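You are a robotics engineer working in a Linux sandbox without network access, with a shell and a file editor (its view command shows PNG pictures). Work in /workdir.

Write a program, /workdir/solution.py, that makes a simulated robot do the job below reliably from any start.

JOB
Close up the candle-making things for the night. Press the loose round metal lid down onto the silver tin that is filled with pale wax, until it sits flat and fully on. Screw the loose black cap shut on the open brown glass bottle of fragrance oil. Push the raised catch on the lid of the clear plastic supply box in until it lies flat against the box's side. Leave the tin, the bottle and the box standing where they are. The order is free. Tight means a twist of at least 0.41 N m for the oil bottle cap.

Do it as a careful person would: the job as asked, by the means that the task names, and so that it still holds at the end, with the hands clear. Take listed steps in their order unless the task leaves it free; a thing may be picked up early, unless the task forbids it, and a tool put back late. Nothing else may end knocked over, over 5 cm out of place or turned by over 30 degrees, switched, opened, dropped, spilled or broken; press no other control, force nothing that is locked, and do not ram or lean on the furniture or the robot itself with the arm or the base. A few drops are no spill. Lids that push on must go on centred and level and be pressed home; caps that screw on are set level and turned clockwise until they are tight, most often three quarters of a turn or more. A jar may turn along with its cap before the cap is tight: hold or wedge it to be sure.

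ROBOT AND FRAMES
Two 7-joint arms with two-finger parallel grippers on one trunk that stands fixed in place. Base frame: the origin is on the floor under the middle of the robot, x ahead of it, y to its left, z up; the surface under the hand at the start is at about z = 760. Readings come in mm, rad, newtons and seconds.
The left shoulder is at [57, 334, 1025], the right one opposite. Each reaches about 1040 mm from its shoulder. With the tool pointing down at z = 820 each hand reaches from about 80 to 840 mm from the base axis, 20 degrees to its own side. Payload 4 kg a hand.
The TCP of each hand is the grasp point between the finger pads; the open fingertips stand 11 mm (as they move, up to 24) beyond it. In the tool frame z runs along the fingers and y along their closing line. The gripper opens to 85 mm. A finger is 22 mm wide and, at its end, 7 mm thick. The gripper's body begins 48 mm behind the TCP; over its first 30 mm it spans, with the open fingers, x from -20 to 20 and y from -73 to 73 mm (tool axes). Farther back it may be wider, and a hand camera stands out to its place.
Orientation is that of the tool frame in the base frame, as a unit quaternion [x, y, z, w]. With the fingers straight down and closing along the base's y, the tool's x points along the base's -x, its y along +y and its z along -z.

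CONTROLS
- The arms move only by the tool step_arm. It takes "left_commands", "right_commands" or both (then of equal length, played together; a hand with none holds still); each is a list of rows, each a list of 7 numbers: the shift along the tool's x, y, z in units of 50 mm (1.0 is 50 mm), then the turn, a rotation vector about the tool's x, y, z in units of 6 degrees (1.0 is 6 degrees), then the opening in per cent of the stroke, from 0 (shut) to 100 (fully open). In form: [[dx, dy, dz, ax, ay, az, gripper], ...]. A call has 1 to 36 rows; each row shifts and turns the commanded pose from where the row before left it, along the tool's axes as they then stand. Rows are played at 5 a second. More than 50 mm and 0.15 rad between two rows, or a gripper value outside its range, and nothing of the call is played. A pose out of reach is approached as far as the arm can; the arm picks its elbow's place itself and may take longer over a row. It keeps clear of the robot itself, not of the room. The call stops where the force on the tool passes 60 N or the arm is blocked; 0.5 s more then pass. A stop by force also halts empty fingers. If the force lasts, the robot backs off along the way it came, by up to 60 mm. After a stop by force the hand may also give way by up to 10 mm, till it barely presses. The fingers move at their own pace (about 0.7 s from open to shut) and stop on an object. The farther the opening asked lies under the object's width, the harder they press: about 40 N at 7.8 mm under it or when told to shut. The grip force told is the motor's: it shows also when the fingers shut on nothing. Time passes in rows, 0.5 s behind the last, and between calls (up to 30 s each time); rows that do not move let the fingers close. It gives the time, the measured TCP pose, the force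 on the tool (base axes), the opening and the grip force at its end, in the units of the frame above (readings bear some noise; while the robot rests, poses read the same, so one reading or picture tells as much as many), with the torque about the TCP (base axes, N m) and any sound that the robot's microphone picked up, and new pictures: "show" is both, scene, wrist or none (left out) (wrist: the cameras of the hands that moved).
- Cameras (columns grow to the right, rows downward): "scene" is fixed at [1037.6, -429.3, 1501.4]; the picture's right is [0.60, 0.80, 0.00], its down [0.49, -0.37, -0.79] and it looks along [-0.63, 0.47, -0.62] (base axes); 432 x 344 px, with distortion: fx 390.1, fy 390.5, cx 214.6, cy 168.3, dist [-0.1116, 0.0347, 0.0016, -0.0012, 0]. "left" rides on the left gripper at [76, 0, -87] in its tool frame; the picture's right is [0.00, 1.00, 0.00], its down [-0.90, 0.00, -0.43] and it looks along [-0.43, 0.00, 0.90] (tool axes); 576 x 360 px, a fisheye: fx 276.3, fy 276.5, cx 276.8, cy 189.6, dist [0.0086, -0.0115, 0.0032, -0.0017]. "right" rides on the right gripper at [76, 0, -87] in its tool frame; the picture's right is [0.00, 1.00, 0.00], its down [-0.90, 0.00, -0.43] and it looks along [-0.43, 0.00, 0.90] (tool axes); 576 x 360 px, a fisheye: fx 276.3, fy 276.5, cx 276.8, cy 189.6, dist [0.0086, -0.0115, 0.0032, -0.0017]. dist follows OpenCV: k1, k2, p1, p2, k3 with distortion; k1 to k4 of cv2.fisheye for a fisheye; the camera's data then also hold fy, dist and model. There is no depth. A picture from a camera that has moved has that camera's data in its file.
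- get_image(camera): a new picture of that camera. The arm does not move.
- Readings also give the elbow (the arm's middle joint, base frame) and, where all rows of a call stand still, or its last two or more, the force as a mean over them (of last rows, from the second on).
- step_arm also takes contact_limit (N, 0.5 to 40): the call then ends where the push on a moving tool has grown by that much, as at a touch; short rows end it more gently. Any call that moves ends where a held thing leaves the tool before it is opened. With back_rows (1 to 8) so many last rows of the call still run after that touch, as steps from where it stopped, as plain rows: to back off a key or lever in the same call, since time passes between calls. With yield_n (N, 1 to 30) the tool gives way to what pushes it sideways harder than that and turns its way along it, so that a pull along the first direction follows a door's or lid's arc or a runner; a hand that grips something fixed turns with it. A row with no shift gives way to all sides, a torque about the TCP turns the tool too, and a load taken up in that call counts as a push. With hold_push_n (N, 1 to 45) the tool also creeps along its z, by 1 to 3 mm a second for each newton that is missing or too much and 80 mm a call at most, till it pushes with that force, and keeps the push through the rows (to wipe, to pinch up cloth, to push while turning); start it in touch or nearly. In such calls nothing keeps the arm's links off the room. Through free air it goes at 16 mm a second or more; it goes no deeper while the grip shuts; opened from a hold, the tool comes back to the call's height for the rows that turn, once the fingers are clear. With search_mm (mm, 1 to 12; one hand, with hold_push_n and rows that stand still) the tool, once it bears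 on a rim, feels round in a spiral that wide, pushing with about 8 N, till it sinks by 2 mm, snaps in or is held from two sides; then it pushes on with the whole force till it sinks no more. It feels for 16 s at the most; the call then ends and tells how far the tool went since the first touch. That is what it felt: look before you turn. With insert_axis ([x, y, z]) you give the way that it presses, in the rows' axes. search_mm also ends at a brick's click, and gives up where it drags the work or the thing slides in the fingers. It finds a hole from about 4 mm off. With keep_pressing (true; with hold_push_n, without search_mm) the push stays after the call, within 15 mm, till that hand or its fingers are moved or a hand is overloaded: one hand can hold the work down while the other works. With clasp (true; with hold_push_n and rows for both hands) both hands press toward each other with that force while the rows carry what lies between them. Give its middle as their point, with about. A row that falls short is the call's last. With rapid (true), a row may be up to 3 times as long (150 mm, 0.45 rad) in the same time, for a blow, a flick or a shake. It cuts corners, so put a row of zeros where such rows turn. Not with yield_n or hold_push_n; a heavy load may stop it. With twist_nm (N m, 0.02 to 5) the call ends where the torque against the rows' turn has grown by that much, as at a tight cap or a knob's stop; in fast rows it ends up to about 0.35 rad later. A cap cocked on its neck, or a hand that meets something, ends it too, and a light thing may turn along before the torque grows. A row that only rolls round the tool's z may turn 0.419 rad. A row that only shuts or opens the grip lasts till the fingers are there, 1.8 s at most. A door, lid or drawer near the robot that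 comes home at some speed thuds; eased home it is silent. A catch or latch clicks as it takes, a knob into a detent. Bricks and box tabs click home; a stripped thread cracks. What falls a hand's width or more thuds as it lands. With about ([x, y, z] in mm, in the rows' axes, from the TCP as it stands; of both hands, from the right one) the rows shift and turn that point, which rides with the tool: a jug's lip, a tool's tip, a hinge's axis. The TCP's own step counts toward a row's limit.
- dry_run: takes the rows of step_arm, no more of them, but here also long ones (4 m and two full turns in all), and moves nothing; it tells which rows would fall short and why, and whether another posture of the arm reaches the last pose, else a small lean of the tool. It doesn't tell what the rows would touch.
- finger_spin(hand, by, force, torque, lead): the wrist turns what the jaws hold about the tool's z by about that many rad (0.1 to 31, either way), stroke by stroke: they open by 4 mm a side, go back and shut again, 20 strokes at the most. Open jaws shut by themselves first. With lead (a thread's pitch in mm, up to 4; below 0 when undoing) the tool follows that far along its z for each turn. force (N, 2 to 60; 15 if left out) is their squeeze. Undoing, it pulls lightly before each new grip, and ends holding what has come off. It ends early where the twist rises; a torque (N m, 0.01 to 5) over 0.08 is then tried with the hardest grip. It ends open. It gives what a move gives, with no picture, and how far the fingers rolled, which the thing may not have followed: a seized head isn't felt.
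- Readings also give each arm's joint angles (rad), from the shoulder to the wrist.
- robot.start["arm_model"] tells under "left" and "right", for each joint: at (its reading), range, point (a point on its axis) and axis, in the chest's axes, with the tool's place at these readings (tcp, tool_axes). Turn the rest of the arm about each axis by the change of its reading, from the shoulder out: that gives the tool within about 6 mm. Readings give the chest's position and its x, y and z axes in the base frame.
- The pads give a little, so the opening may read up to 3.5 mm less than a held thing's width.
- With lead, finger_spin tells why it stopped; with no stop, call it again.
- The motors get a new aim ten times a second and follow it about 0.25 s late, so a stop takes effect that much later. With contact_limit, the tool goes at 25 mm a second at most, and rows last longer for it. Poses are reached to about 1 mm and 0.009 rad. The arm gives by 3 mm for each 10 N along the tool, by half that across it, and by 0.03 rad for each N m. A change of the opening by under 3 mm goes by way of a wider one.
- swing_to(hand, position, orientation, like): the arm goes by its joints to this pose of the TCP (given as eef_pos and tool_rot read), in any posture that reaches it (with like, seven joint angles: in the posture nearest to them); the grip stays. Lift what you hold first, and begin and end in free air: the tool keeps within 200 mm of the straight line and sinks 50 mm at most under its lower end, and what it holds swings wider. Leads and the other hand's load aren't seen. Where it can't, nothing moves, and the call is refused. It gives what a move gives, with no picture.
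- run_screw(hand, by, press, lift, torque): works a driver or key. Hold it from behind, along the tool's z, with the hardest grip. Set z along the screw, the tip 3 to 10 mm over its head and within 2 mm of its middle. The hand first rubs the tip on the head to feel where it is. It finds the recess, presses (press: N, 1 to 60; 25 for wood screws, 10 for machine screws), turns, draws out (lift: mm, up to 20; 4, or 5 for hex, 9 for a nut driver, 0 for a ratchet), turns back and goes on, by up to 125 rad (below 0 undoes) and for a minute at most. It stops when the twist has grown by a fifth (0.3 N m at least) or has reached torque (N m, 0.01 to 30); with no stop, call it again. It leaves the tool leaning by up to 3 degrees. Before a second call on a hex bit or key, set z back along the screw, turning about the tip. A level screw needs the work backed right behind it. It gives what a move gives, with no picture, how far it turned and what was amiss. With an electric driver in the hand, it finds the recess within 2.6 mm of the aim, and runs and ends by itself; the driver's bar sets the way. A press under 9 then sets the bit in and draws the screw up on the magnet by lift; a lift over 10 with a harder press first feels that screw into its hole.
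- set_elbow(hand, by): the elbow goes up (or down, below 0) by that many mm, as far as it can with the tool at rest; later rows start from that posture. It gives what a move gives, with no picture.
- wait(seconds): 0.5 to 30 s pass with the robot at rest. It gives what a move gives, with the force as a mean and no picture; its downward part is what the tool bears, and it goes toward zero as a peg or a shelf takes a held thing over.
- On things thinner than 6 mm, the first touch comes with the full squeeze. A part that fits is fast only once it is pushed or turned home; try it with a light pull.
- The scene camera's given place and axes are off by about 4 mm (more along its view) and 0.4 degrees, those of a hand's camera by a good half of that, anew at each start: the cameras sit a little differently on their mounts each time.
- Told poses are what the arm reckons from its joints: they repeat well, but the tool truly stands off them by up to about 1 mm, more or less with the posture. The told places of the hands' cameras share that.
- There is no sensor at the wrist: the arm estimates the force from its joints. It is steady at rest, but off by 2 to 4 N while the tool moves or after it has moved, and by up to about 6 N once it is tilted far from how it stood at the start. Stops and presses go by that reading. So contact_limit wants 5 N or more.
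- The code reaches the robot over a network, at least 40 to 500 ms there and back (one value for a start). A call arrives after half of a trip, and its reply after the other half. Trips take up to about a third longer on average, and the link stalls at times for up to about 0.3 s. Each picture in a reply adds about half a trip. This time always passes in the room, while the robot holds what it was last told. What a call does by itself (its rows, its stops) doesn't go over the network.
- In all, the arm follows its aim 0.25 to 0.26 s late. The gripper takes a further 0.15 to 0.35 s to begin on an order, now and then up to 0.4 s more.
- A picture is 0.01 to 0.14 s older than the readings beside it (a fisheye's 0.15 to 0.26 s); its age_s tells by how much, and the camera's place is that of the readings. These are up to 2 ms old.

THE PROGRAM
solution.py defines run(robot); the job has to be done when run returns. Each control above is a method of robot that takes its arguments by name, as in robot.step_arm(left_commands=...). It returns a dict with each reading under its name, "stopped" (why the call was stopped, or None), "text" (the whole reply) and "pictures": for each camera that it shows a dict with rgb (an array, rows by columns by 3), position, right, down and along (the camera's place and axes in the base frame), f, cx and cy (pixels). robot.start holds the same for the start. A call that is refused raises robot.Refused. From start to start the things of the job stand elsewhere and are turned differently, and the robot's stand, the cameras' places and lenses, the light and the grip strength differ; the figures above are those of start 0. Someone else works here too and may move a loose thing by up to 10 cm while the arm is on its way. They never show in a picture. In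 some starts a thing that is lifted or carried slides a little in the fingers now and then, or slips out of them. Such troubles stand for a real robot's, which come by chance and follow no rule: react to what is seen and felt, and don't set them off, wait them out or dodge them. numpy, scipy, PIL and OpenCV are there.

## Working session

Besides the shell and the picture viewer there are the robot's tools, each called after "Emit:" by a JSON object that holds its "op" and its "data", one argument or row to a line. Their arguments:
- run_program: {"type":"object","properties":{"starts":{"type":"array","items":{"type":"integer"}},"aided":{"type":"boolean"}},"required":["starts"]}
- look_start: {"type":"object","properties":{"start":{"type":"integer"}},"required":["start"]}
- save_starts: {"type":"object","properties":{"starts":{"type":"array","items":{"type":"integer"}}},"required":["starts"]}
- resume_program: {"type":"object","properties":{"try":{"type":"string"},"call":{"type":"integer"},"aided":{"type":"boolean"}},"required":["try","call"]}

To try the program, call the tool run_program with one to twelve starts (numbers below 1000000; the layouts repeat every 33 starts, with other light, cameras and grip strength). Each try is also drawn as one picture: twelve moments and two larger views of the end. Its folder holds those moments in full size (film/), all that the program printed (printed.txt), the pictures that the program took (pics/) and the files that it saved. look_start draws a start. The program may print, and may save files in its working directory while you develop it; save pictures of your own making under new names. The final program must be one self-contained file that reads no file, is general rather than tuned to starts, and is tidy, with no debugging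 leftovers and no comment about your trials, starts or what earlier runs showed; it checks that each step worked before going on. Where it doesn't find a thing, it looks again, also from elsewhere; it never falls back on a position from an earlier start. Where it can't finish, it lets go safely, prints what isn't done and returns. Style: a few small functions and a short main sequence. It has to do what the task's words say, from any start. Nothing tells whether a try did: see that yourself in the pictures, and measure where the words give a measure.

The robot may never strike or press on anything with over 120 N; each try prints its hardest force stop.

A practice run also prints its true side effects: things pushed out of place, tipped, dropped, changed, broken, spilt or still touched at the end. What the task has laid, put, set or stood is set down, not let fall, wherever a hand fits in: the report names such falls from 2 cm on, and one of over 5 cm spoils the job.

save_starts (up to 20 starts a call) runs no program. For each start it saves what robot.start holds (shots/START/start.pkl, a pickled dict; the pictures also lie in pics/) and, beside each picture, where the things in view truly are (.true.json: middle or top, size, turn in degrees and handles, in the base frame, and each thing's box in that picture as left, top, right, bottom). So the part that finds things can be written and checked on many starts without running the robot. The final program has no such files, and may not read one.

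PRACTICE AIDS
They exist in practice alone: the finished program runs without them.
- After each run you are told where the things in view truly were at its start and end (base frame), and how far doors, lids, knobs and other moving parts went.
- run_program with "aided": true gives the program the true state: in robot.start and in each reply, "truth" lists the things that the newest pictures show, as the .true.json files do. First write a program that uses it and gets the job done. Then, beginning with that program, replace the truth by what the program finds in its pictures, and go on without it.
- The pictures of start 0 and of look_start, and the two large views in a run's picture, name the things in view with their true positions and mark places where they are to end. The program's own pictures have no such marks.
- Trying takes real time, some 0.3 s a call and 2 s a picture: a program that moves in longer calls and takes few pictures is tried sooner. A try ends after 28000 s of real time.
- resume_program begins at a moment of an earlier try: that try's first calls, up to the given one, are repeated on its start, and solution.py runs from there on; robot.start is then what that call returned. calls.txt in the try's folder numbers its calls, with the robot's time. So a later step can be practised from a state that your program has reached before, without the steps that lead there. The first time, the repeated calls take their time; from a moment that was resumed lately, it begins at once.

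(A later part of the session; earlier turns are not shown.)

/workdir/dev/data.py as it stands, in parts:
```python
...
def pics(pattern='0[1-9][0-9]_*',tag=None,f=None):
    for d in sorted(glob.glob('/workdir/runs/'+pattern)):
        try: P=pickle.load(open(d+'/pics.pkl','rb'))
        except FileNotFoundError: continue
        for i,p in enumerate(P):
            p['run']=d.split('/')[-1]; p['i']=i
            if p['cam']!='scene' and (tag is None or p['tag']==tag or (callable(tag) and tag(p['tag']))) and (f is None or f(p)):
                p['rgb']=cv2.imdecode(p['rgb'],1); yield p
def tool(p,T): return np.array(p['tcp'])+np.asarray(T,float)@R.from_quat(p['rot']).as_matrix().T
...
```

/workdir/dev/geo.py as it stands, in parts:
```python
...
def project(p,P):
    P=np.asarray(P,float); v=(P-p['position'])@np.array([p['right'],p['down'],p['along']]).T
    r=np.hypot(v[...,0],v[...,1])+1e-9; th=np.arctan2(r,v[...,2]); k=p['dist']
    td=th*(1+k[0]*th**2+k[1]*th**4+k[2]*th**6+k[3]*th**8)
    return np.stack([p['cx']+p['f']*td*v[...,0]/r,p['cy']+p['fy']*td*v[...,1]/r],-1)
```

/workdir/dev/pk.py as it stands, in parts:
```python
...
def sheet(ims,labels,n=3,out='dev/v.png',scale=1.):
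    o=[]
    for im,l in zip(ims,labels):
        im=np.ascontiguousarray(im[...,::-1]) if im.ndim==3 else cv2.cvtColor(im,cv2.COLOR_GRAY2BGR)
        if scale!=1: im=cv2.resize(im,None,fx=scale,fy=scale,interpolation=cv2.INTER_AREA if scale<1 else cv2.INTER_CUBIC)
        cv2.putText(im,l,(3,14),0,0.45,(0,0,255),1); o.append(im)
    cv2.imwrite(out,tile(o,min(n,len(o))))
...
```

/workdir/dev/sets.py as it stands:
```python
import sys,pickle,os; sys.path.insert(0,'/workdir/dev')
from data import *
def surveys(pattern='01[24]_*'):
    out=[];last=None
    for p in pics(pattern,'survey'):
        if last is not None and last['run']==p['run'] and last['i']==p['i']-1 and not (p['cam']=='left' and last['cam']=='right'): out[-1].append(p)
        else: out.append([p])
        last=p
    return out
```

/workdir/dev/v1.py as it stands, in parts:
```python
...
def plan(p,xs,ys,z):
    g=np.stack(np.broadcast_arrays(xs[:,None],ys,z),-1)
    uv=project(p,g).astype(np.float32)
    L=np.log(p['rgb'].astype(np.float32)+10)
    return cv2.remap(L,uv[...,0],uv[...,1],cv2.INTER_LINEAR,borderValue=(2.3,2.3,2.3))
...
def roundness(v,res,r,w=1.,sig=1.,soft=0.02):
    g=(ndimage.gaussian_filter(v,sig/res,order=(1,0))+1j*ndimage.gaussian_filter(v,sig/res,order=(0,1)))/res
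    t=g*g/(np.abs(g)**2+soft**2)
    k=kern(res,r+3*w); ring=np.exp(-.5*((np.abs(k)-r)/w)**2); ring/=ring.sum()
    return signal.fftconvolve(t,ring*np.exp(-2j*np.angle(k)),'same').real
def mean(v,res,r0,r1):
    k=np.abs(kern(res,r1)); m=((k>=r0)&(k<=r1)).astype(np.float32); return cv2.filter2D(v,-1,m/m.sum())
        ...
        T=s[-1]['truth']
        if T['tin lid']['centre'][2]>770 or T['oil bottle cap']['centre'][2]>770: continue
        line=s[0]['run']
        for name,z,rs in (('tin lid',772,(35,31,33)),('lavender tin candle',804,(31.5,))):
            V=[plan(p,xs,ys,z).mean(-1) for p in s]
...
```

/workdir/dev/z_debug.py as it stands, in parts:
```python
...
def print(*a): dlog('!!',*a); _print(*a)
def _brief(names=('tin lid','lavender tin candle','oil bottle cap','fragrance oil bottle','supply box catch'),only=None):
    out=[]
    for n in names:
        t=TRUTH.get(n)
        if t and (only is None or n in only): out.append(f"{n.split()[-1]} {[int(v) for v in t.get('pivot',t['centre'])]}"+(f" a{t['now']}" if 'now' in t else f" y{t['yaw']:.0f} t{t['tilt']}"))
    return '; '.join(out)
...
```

View /workdir/dev/v.png

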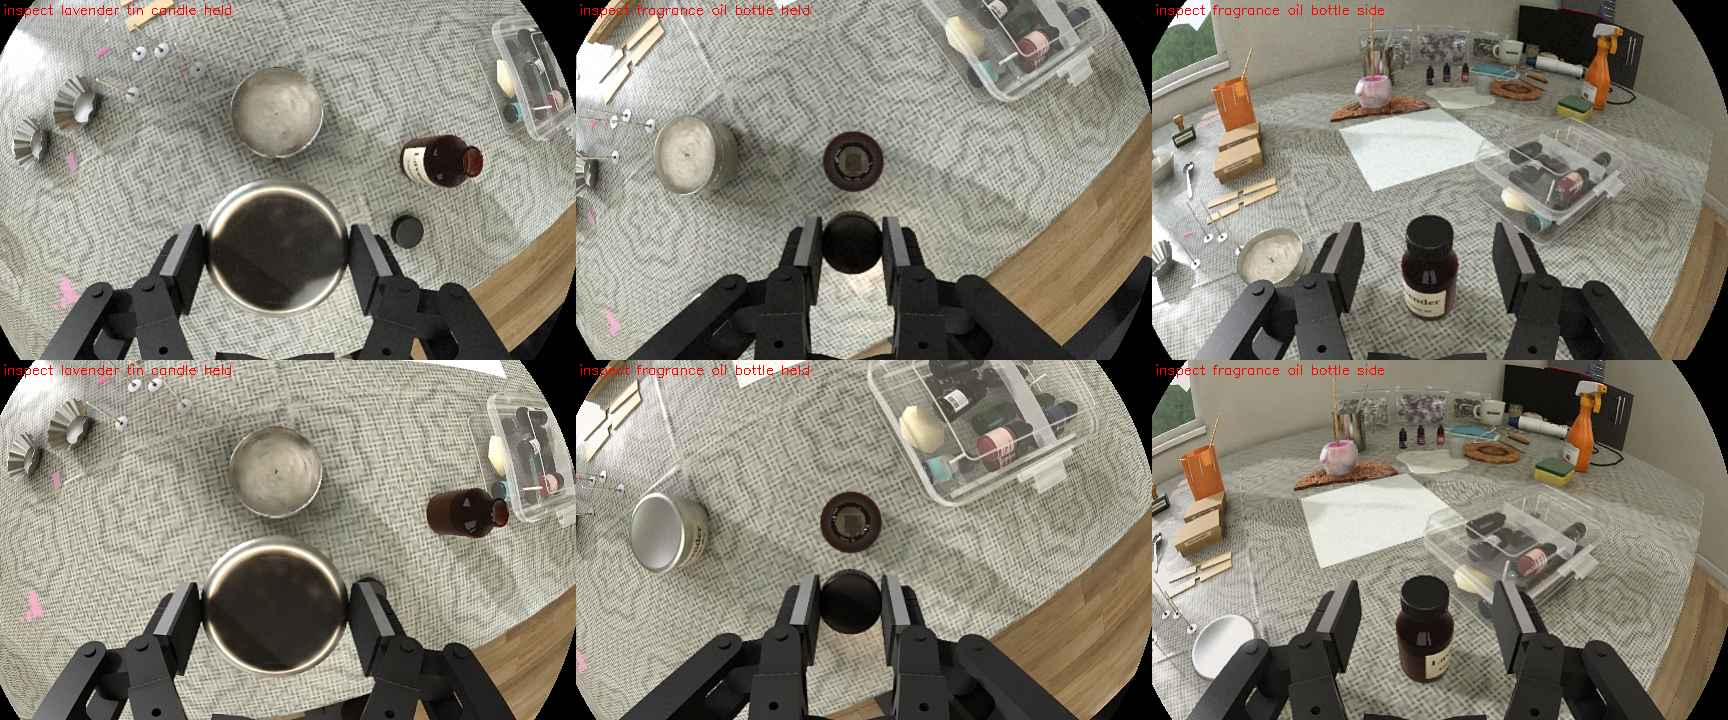

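```bash
cd /workdir; cat > dev/t.py <<'E'
from v1 import *
import matplotlib; matplotlib.use('Agg'); import matplotlib.pyplot as plt
cases=[('inspect tin lid','tin lid',6,32,2),('inspect lavender tin candle held','tin lid',6,30,1.5),('inspect lavender tin candle held','lavender tin candle',22,31.5,.7),('inspect tin lid pressed','tin lid',6,32,2),
('inspect oil bottle cap','oil bottle cap',6,15,.5),('inspect fragrance oil bottle held','oil bottle cap',6,15,.7),('inspect fragrance oil bottle held','fragrance oil bottle',12,20,.5),('inspect fragrance oil bottle on','fragrance oil bottle',12,20,.5)]
fig,ax=plt.subplots(8,3,figsize=(17,17))
for k,(tag,name,dz,r,w) in enumerate(cases):
    seen=set()
    for p in pics(tag=tag):
        if p['run'] in seen: continue
        seen.add(p['run'])
        c=np.array(p['truth'][name]['centre']); z=c[2]+dz; res=.25; a=np.arange(-50,50,res)
        v=plan(p,c[0]+a,c[1]+a,z).mean(-1)
        m=roundness(v,res,r,w,.5,.1); m[np.hypot(a[:,None],a)>6]=-1; i,j=np.unravel_index(m.argmax(),m.shape)
        y=R.from_quat(p['rot']).apply([0,1,0]); h=np.arctan2(-y[0],y[1])
        y2=R.from_quat(p['rot']).apply([1,0,0]); h=np.arctan2(y2[1],y2[0])
        rr=np.arange(r-9,r+9,.2)
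        for q,t0 in enumerate((0,np.pi/2,np.pi)):
            th=h+t0+np.linspace(-.5,.5,40)
            prof=ndimage.map_coordinates(v,[i+rr[:,None]*np.cos(th)/res,j+rr[:,None]*np.sin(th)/res],order=1).mean(1)
            ax[k,q].plot(rr,prof,lw=.7); ax[k,q].set_title(f'{tag} / {name} {("front","side","back")[q]}',fontsize=9); ax[k,q].grid(True)
plt.tight_layout(); plt.savefig('dev/v.png',dpi=90)
E
python3 dev/t.py 2>&1 | tail -3
```

```text
    import matplotlib; matplotlib.use('Agg'); import matplotlib.pyplot as plt
    ^^^^^^^^^^^^^^^^^
ModuleNotFoundError: No module named 'matplotlib'
```

View /workdir/dev/v.png

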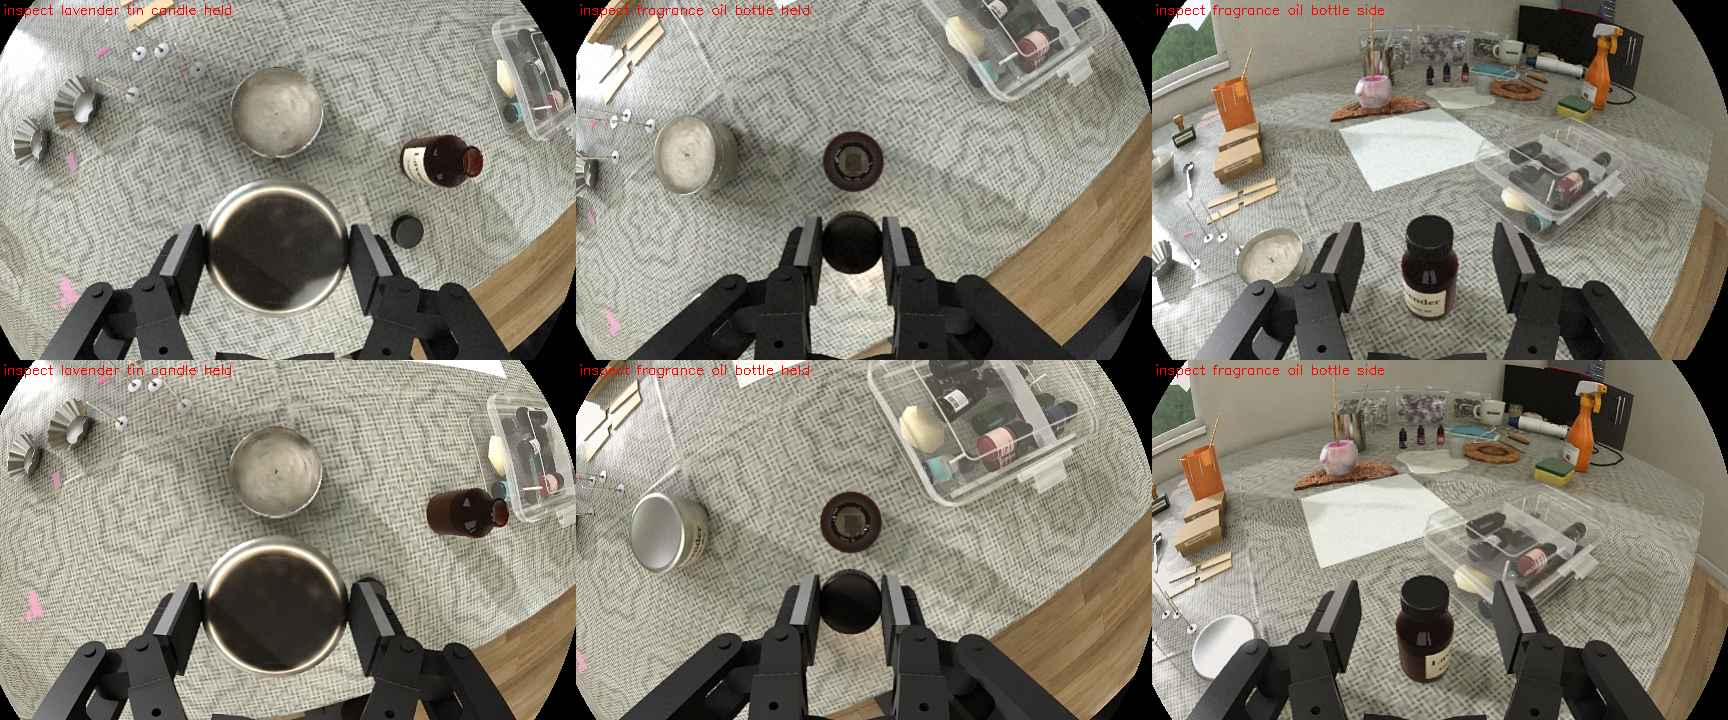

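```bash
cd /workdir; cat > dev/t.py <<'E'
from v1 import *
cases=[('inspect tin lid','tin lid',6,32,2),('inspect lavender tin candle held','tin lid',6,30,1.5),('inspect lavender tin candle held','lavender tin candle',22,31.5,.7),('inspect tin lid pressed','tin lid',6,32,2),
('inspect oil bottle cap','oil bottle cap',6,15,.5),('inspect fragrance oil bottle held','oil bottle cap',6,15,.7),('inspect fragrance oil bottle held','fragrance oil bottle',12,20,.5),('inspect fragrance oil bottle on','fragrance oil bottle',12,20,.5)]
ims=[];lab=[]
for k,(tag,name,dz,r,w) in enumerate(cases):
    seen=set()
    for p in pics(tag=tag):
        if p['run'] in seen or len(seen)==6: continue
        seen.add(p['run'])
        c=np.array(p['truth'][name]['centre']); z=c[2]+dz; res=.25; a=np.arange(-50,50,res)
        v=plan(p,c[0]+a,c[1]+a,z).mean(-1)
        m=roundness(v,res,r,w,.5,.1); m[np.hypot(a[:,None],a)>6]=-1; i,j=np.unravel_index(m.argmax(),m.shape)
        y2=R.from_quat(p['rot']).apply([1,0,0]); h=np.arctan2(y2[1],y2[0])
        r0=round(r); rr=np.arange(r0+8,r0-8,-.125)[:,None]; th=h+np.linspace(-np.pi/2,1.5*np.pi,270)
        uv=project(p,np.stack([c[0]+a[i]+rr*np.cos(th),c[1]+a[j]+rr*np.sin(th),z+0*rr*th],-1)).astype(np.float32)
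        im=cv2.remap(p['rgb'],uv[...,0],uv[...,1],cv2.INTER_CUBIC); im=(255*(im/255.)**.7).astype(np.uint8)
        for q in range(0,128,16): im[q,:8]=(255,0,0); im[q,133:137]=(255,0,0)
        im[64,:20]=(0,0,255); im[-1]=255; im[:,-1]=255
        ims.append(im); lab.append(f'r{r0} {name[:12]}' if len(seen)==1 else '')
    while len(ims)%6: ims.append(ims[-1]*0); lab.append('')
sheet(ims,lab,6)
E
python3 dev/t.py 2>&1 | tail -3
```

```text
(no output)
```

View /workdir/dev/v.png

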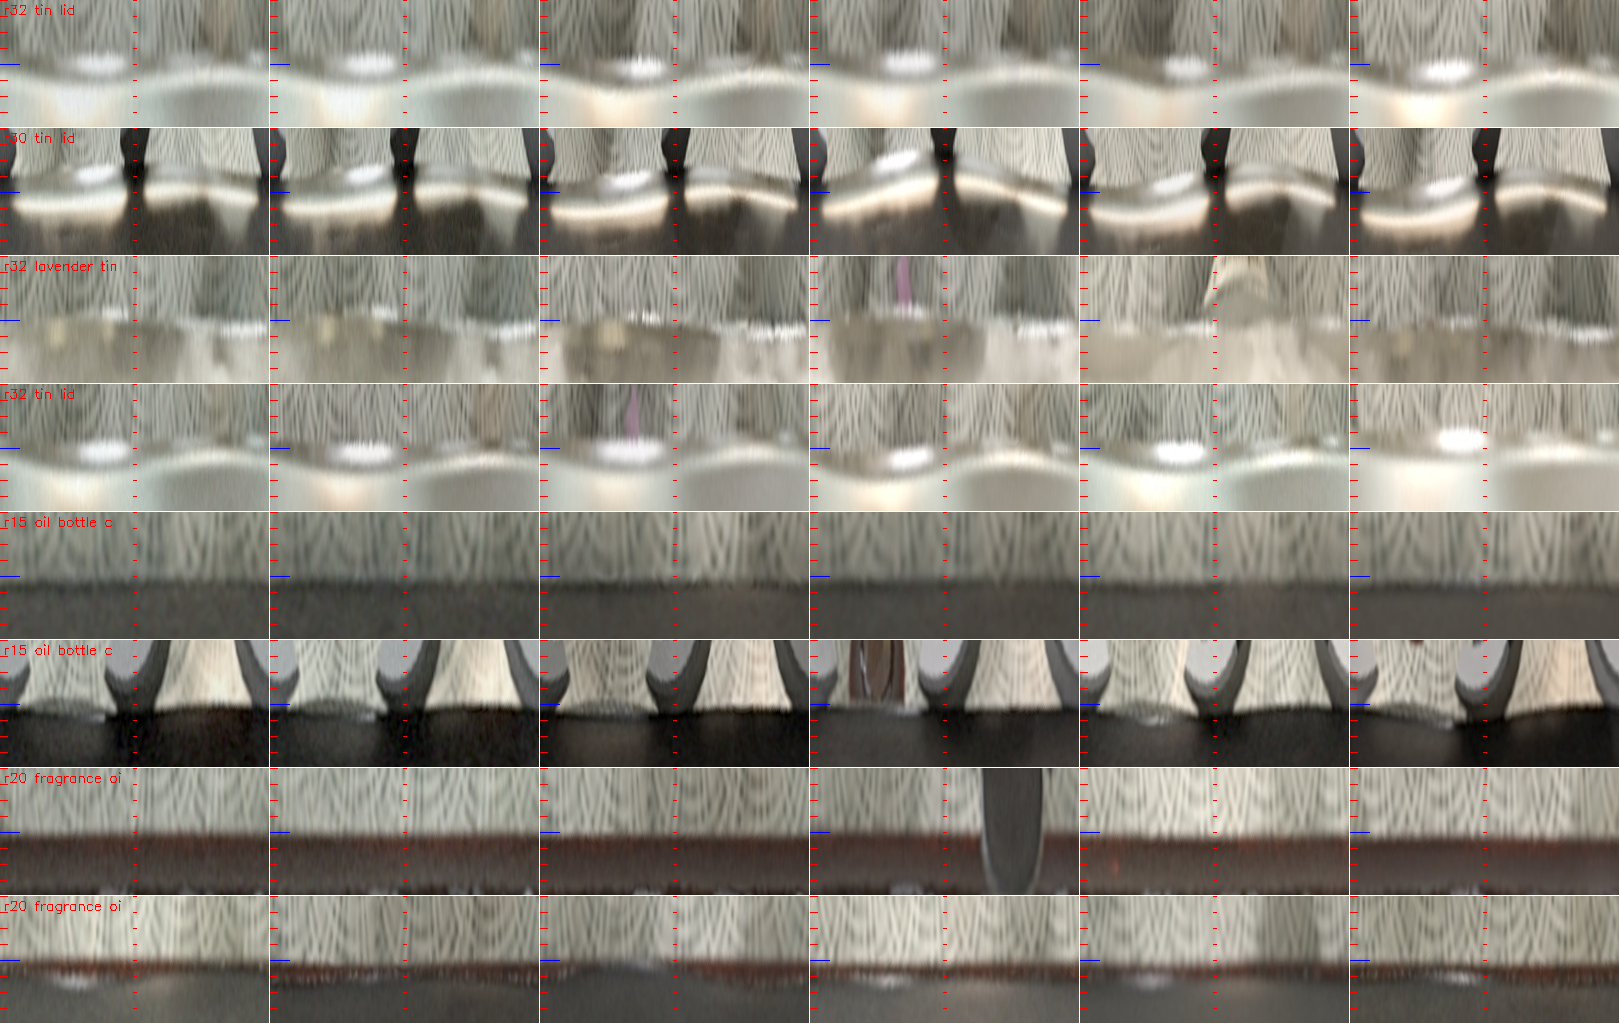

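```bash
cd /workdir; cat > dev/v2.py <<'E'
from v1 import *
def samp(p,P):
    if 'L' not in p: p['L']=np.log(p['rgb'].mean(-1).astype(np.float32)+10)
    uv=project(p,P).astype(np.float32)
    return cv2.remap(p['L'],uv[...,0],uv[...,1],cv2.INTER_CUBIC,borderMode=cv2.BORDER_REPLICATE)
TH=np.radians(np.arange(0,360,1.)); N=np.c_[np.cos(TH),np.sin(TH),0*TH]
def rimfit(p,C,r,gap,wt,we,keep=None):
    i=samp(p,C[:,None]+(r-gap)*N); o=samp(p,C[:,None]+(r+gap)*N)
    gr=lambda a: np.abs(np.roll(a,1,1)-np.roll(a,-1,1))
    tex=np.minimum(gr(o),.15)-np.minimum(gr(i),.15)
    e=np.minimum(np.abs(ndimage.uniform_filter1d(o-i,15,axis=1,mode='wrap')),.25)
    s=wt*tex+we*e
    return s[:,keep].mean(1) if keep is not None else s.mean(1)
def search(f,c,span,step):
    span=np.array(span,float)
    for k in range(3):
        G=np.stack(np.meshgrid(*[np.arange(-round(s/step),round(s/step)+1)*step for s in span],indexing='ij'),-1).reshape(-1,3)+c
        s=f(G); c=G[s.argmax()]; span=np.where(span>0,step*1.2,0); step/=3
    return c,s.max()
if __name__=='__main__':
    P=[];cnt={}
    for p in pics(tag='inspect lavender tin candle held'):
        cnt[p['run']]=cnt.get(p['run'],0)+1
        if cnt[p['run']]<=2 and p['truth']['tin lid']['centre'][2]>850 and np.hypot(*(np.array(p['truth']['lavender tin candle']['centre'][:2])-p['position'][:2]))<45: P.append(p)
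    print(len(P))
    for p in P:
        f=R.from_quat(p['rot']).apply([1,0,0]); f[2]=0; f/=np.linalg.norm(f); p['F']=np.array([f,np.cross([0,0,1],f),[0,0,1]])
    out={}
    for r,gap,wt,we in ((32,1,1,0),(32.5,1,1,0),(32,1,1,.5),(31.5,1,0,1),(32,.7,1,.3),(32.2,1.3,1,.3)):
        E=[];S=[]
        for p in P:
            c=np.array(p['truth']['lavender tin candle']['centre'])+[0,0,22]
            q,s=search(lambda G:rimfit(p,G,r,gap,wt,we),c,(6,6,0),1); E.append(p['F']@(q-c)); S.append(s)
        out['tin',r,gap,wt,we]=np.array(E); print('tin',r,gap,wt,we,np.round(np.mean(S),3),np.round(np.min(S),3))
    for dz,r,gap,wt,we,zs in ((-5,35.5,.7,1,0,0),(-5,35.5,.7,1,.3,0),(-5,36,.7,1,.3,0),(-5,35.5,.7,1,.3,6),(-5,35.5,.7,1,0,6),(-5,35.5,1,1,.3,6),(-5,35.5,.5,1,.5,6)):
        E=[];S=[]
        for p in P:
            c=np.array(p['truth']['tin lid']['centre'])+[0,0,dz]
            keep=np.abs(N@p['F'][0])>.4
            q,s=search(lambda G:rimfit(p,G,r,gap,wt,we,keep),c,(5,5,zs),1); E.append(p['F']@(q-c)); S.append(s)
        out['lid',dz,r,gap,wt,we,zs]=np.array(E); print('lid',dz,r,gap,wt,we,zs,np.round(np.mean(S),3),np.round(np.min(S),3),'z',np.round([np.mean(E,0)[2],np.std(E,0)[2]],1))
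    for a in out:
        if a[0]=='tin':
            print(a,' '.join('(%.1f %.1f %.2f %.2f)'%(*np.mean(out[a]-out[b],0)[:2],*np.std(out[a]-out[b],0)[:2]) for b in out if b[0]=='lid'))
E
time python3 dev/v2.py
```

```text
22
tin 32 1 1 0 0.038 0.029
tin 32.5 1 1 0 0.035 0.026
tin 32 1 1 0.5 0.131 0.101
tin 31.5 1 0 1 0.203 0.158
tin 32 0.7 1 0.3 0.084 0.064
tin 32.2 1.3 1 0.3 0.097 0.075
lid -5 35.5 0.7 1 0 0 0.041 0.026 z [0. 0.]
lid -5 35.5 0.7 1 0.3 0 0.094 0.061 z [0. 0.]
lid -5 36 0.7 1 0.3 0 0.089 0.053 z [0. 0.]
lid -5 35.5 0.7 1 0.3 6 0.108 0.095 z [0.1 2.6]
lid -5 35.5 0.7 1 0 6 0.05 0.041 z [0.1 2.8]
lid -5 35.5 1 1 0.3 6 0.118 0.108 z [0.1 2.6]
lid -5 35.5 0.5 1 0.5 6 0.135 0.122 z [-1.1  3. ]
('tin', 32, 1, 1, 0) (2.0 -0.3 1.97 1.06) (1.8 -0.2 1.19 0.96) (2.5 -0.2 1.37 1.19) (2.0 0.1 0.99 1.03) (1.9 -0.1 0.92 1.01) (1.9 -0.1 0.94 1.08) (2.0 0.1 0.97 1.13)
('tin', 32.5, 1, 1, 0) (1.7 -0.3 2.32 0.97) (1.5 -0.2 1.50 1.08) (2.2 -0.2 1.51 1.13) (1.7 0.1 1.30 1.13) (1.6 -0.1 1.24 1.07) (1.6 -0.1 1.22 1.26) (1.8 0.1 1.28 1.14)
('tin', 32, 1, 1, 0.5) (1.7 -0.7 1.83 0.80) (1.4 -0.6 1.14 0.89) (2.1 -0.6 1.02 0.91) (1.6 -0.3 0.79 0.77) (1.5 -0.5 0.84 0.77) (1.5 -0.5 0.77 0.76) (1.7 -0.3 0.82 0.84)
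('tin', 31.5, 1, 0, 1) (1.7 -0.7 2.08 0.95) (1.5 -0.6 1.61 1.02) (2.2 -0.6 1.34 0.99) (1.6 -0.3 1.27 0.61) (1.6 -0.5 1.29 0.68) (1.5 -0.4 1.28 0.62) (1.7 -0.3 1.29 0.67)
('tin', 32, 0.7, 1, 0.3) (1.7 -0.4 1.58 0.79) (1.5 -0.3 0.95 0.79) (2.2 -0.3 0.89 0.95) (1.6 0.0 0.63 0.80) (1.6 -0.2 0.74 0.81) (1.5 -0.2 0.65 0.84) (1.7 0.0 0.69 0.87)
('tin', 32.2, 1.3, 1, 0.3) (1.8 -0.8 1.87 0.85) (1.6 -0.7 1.08 0.86) (2.3 -0.7 0.92 0.93) (1.8 -0.4 0.76 0.72) (1.7 -0.6 0.69 0.73) (1.6 -0.5 0.71 0.69) (1.8 -0.4 0.70 0.72)
real	0m15.055s
user	0m14.939s
sys	0m0.776s
```

```bash
cd /workdir; cat > dev/v3.py <<'E'
from v2 import *
def hull(p,c,rings):
    rings=np.array(rings,float); d=c-p['position']
    reach=(rings[:,0]+(N@d)[:,None])/(-d[2]-rings[:,1])
    r,z=rings[reach.argmax(1)].T
    return r[:,None]*N+z[:,None]*[0,0,1]
def hfit(p,C,O,gap,wt,we,keep=None,cap=.25):
    i=samp(p,C[:,None]+O-gap*N); o=samp(p,C[:,None]+O+gap*N)
    gr=lambda a: np.abs(np.roll(a,1,1)-np.roll(a,-1,1))
    tex=np.minimum(gr(o),.15)-np.minimum(gr(i),.15)
    e=np.minimum(np.abs(ndimage.uniform_filter1d(o-i,15,axis=1,mode='wrap')),cap)
    s=wt*tex+we*e
    return s[:,keep].mean(1) if keep is not None else s.mean(1)
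def held(tag,name,vessel,n=2):
    P=[];cnt={}
    for p in pics(tag=tag):
        cnt[p['run']]=cnt.get(p['run'],0)+1
        if cnt[p['run']]<=n and p['truth'][name]['centre'][2]>850 and np.hypot(*(np.array(p['truth'][vessel]['centre'][:2])-p['position'][:2]))<45: P.append(p)
    for p in P:
        f=R.from_quat(p['rot']).apply([1,0,0]); f[2]=0; f/=np.linalg.norm(f); p['F']=np.array([f,np.cross([0,0,1],f),[0,0,1]])
    return P
if __name__=='__main__':
    P=held('inspect lavender tin candle held','tin lid','lavender tin candle')
    ET=[]
    for p in P:
        c=np.array(p['truth']['lavender tin candle']['centre'])+[0,0,22]
        q,s=search(lambda G:rimfit(p,G,32,.7,1,.3),c,(6,6,0),1); ET.append(p['F']@(q-c))
    for rings in ([(35.5,1)],[(35.5,1),(32,10)],[(35.5,1),(33,10)],[(35.5,1),(34,10)],[(35.5,1),(33,8)],[(35.5,1),(34,8)],[(35.5,1),(35,8)],[(35,1),(33,10)],[(35,1),(34,8)],[(35,1),(34,8),(32,11)],[(34.5,1),(34,9)],[(34,1),(34,9)],[(34,1),(33.5,9)]):
        E=[];S=[]
        for p in P:
            c=np.array(p['truth']['tin lid']['centre'])-[0,0,6.]
            keep=np.abs(N@p['F'][0])>.35; O=hull(p,c,rings)
            q,s=search(lambda G:hfit(p,G,O,.7,1,.3,keep),c,(5,5,8),1); E.append(p['F']@(q-c)); S.append(s)
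        D=np.array(ET)-E
        print(rings,'score %.4f'%np.mean(S),'mean',D.mean(0).round(2),'std',D.std(0).round(2))
E
time python3 dev/v3.py
```

```text
[(35.5, 1)] score 0.1055 mean [ 1.67 -0.03 -0.07] std [0.83 0.81 3.31]
[(35.5, 1), (32, 10)] score 0.1065 mean [ 1.64 -0.13  2.48] std [0.74 0.79 2.98]
[(35.5, 1), (33, 10)] score 0.1079 mean [ 1.56 -0.05  3.9 ] std [0.78 0.77 2.93]
[(35.5, 1), (34, 10)] score 0.1049 mean [ 1.56 -0.08  5.19] std [0.75 0.77 2.51]
[(35.5, 1), (33, 8)] score 0.1080 mean [ 1.6  -0.07  2.08] std [0.78 0.77 3.04]
[(35.5, 1), (34, 8)] score 0.1081 mean [ 1.56 -0.08  3.82] std [0.78 0.78 2.95]
[(35.5, 1), (35, 8)] score 0.1041 mean [ 1.64 -0.08  5.12] std [0.76 0.79 2.4 ]
[(35, 1), (33, 10)] score 0.1088 mean [ 1.02 -0.05  2.95] std [0.7  0.81 3.13]
[(35, 1), (34, 8)] score 0.1076 mean [ 1.02 -0.02  2.83] std [0.71 0.81 3.12]
[(35, 1), (34, 8), (32, 11)] score 0.1076 mean [ 1.02 -0.02  2.83] std [0.71 0.81 3.12]
[(34.5, 1), (34, 9)] score 0.1071 mean [ 0.53 -0.08  3.04] std [0.77 0.76 2.88]
[(34, 1), (34, 9)] score 0.1077 mean [ 0.14 -0.13  2.47] std [0.84 0.77 2.9 ]
[(34, 1), (33.5, 9)] score 0.1074 mean [ 0.01 -0.07  1.32] std [0.78 0.82 3.  ]
real	0m38.729s
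user	0m38.994s
sys	0m3.053s
```

```bash
cd /workdir; cat > dev/t.py <<'E'
from v3 import *
P=held('inspect lavender tin candle held','tin lid','lavender tin candle',3)
print(len(P))
EL={}
for key in ((.7,1,.3),(.7,1,1),(1,1,.5),(.5,1,.3)):
    E=[]
    for p in P:
        c=np.array(p['truth']['tin lid']['centre'])-[0,0,6.]
        keep=np.abs(N@p['F'][0])>.35; O=hull(p,c,[(34,1),(33.5,9)])
        q,s=search(lambda G:hfit(p,G,O,*key,keep),c,(5,5,8),1); E.append(p['F']@(q-c))
    EL[key]=np.array(E)
def ridge(p,C,r,gap,wt):
    i,m,o=[samp(p,C[:,None]+(r+k*gap)*N) for k in (-1,0,1)]
    e=np.minimum(np.abs(ndimage.uniform_filter1d(2*m-o-i,15,axis=1,mode='wrap')),.4)
    gr=lambda a: np.minimum(np.abs(np.roll(a,1,1)-np.roll(a,-1,1)),.15)
    return (e+wt*(gr(o)-gr(i))).mean(1)
F={f'edge{r},{gap},{wt},{we}':(lambda p,G,r=r,gap=gap,wt=wt,we=we:rimfit(p,G,r,gap,wt,we)) for r,gap,wt,we in ((32,.7,1,.3),(31.5,.7,1,.3),(31.5,.7,1,1),(32,.7,1,1),(32,.5,1,.5),(31,.7,0,1),(32.3,.7,1,.5))}
F.update({f'ridge{r},{gap},{wt}':(lambda p,G,r=r,gap=gap,wt=wt:ridge(p,G,r,gap,wt)) for r,gap,wt in ((31.5,1,0),(31.5,1,2),(31.8,1,2),(31.2,1,2),(31.5,1.4,3))})
for k,f in F.items():
    ET=[]
    for p in P:
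        c=np.array(p['truth']['lavender tin candle']['centre'])+[0,0,22]
        q,s=search(lambda G:f(p,G),c,(6,6,0),1); ET.append(p['F']@(q-c))
    print(k,' '.join('(%.1f %.1f %.2f %.2f)'%(*np.mean(ET-e,0)[:2],*np.std(ET-e,0)[:2]) for e in EL.values()))
E
time python3 dev/t.py
```

```text
28
edge32,0.7,1,0.3 (-0.0 -0.2 0.72 0.94) (0.5 0.3 1.53 0.83) (-0.1 -0.3 0.64 0.83) (-0.1 -0.1 0.66 0.92)
edge31.5,0.7,1,0.3 (0.1 -0.1 1.23 0.94) (0.6 0.4 1.89 0.84) (-0.0 -0.2 1.19 0.78) (0.0 0.0 1.15 0.92)
edge31.5,0.7,1,1 (0.1 -0.2 1.11 0.89) (0.6 0.2 1.77 0.75) (-0.0 -0.4 1.10 0.78) (0.0 -0.1 1.04 0.88)
edge32,0.7,1,1 (0.0 -0.4 0.76 0.88) (0.6 0.1 1.54 0.72) (-0.1 -0.5 0.69 0.81) (-0.0 -0.3 0.70 0.88)
edge32,0.5,1,0.5 (0.0 -0.3 0.69 0.97) (0.6 0.2 1.51 0.82) (-0.1 -0.4 0.61 0.85) (-0.0 -0.2 0.61 0.93)
edge31,0.7,0,1 (0.0 -0.3 1.23 0.66) (0.6 0.2 1.35 0.78) (-0.1 -0.4 1.30 0.73) (-0.0 -0.2 1.25 0.66)
edge32.3,0.7,1,0.5 (0.2 -0.3 0.71 1.03) (0.7 0.1 1.49 1.00) (0.0 -0.5 0.71 0.90) (0.1 -0.3 0.67 0.99)
ridge31.5,1,0 (0.1 -0.2 1.20 0.81) (0.6 0.2 1.55 0.73) (-0.1 -0.4 1.24 0.73) (0.0 -0.1 1.20 0.74)
ridge31.5,1,2 (0.1 -0.2 1.08 0.87) (0.6 0.3 1.67 0.74) (-0.1 -0.3 1.12 0.74) (0.0 -0.1 1.04 0.81)
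ridge31.8,1,2 (0.1 -0.1 1.11 0.80) (0.6 0.4 1.78 0.67) (-0.1 -0.2 1.11 0.69) (0.0 0.0 1.08 0.79)
ridge31.2,1,2 (0.1 -0.1 1.62 0.95) (0.7 0.3 2.07 0.85) (0.0 -0.3 1.62 0.82) (0.1 -0.1 1.59 0.95)
ridge31.5,1.4,3 (0.2 -0.1 1.14 0.85) (0.8 0.4 1.72 0.82) (0.1 -0.2 1.16 0.77) (0.2 0.0 1.09 0.77)
real	0m22.891s
user	0m22.000s
sys	0m1.673s
```

```bash
cd /workdir; cat > dev/t.py <<'E'
from v3 import *
ims=[]
for run in ('014_start6','014_start9','014_start2'):
  for cam in ('left','right'):
    p=next(pics(run,'survey',lambda p:p['cam']==cam))
    k=5; im=cv2.resize(p['rgb'][215:335,120:440],None,fx=k,fy=k,interpolation=cv2.INTER_CUBIC); im=(255*(im/255.)**.6).astype(np.uint8)
    h=p['opening']/2
    for s in (-1,1):
        for T in ([11,s*h,10.5],[-11,s*h,10.5],[11,s*h,-27],[-11,s*h,-27],[11,s*(h+7),10.5]):
            u,v=project(p,tool(p,T)); cv2.circle(im,(int((u-120+.5)*k),int((v-215+.5)*k)),2,(255,0,0),-1)
    ims.append(np.hstack([im[:,:k*80],im[:,-k*90:]]))
sheet(ims,['']*6,2,scale=.9)
E
time python3 dev/t.py
```

```text
real	0m0.919s
user	0m0.851s
sys	0m0.180s
```

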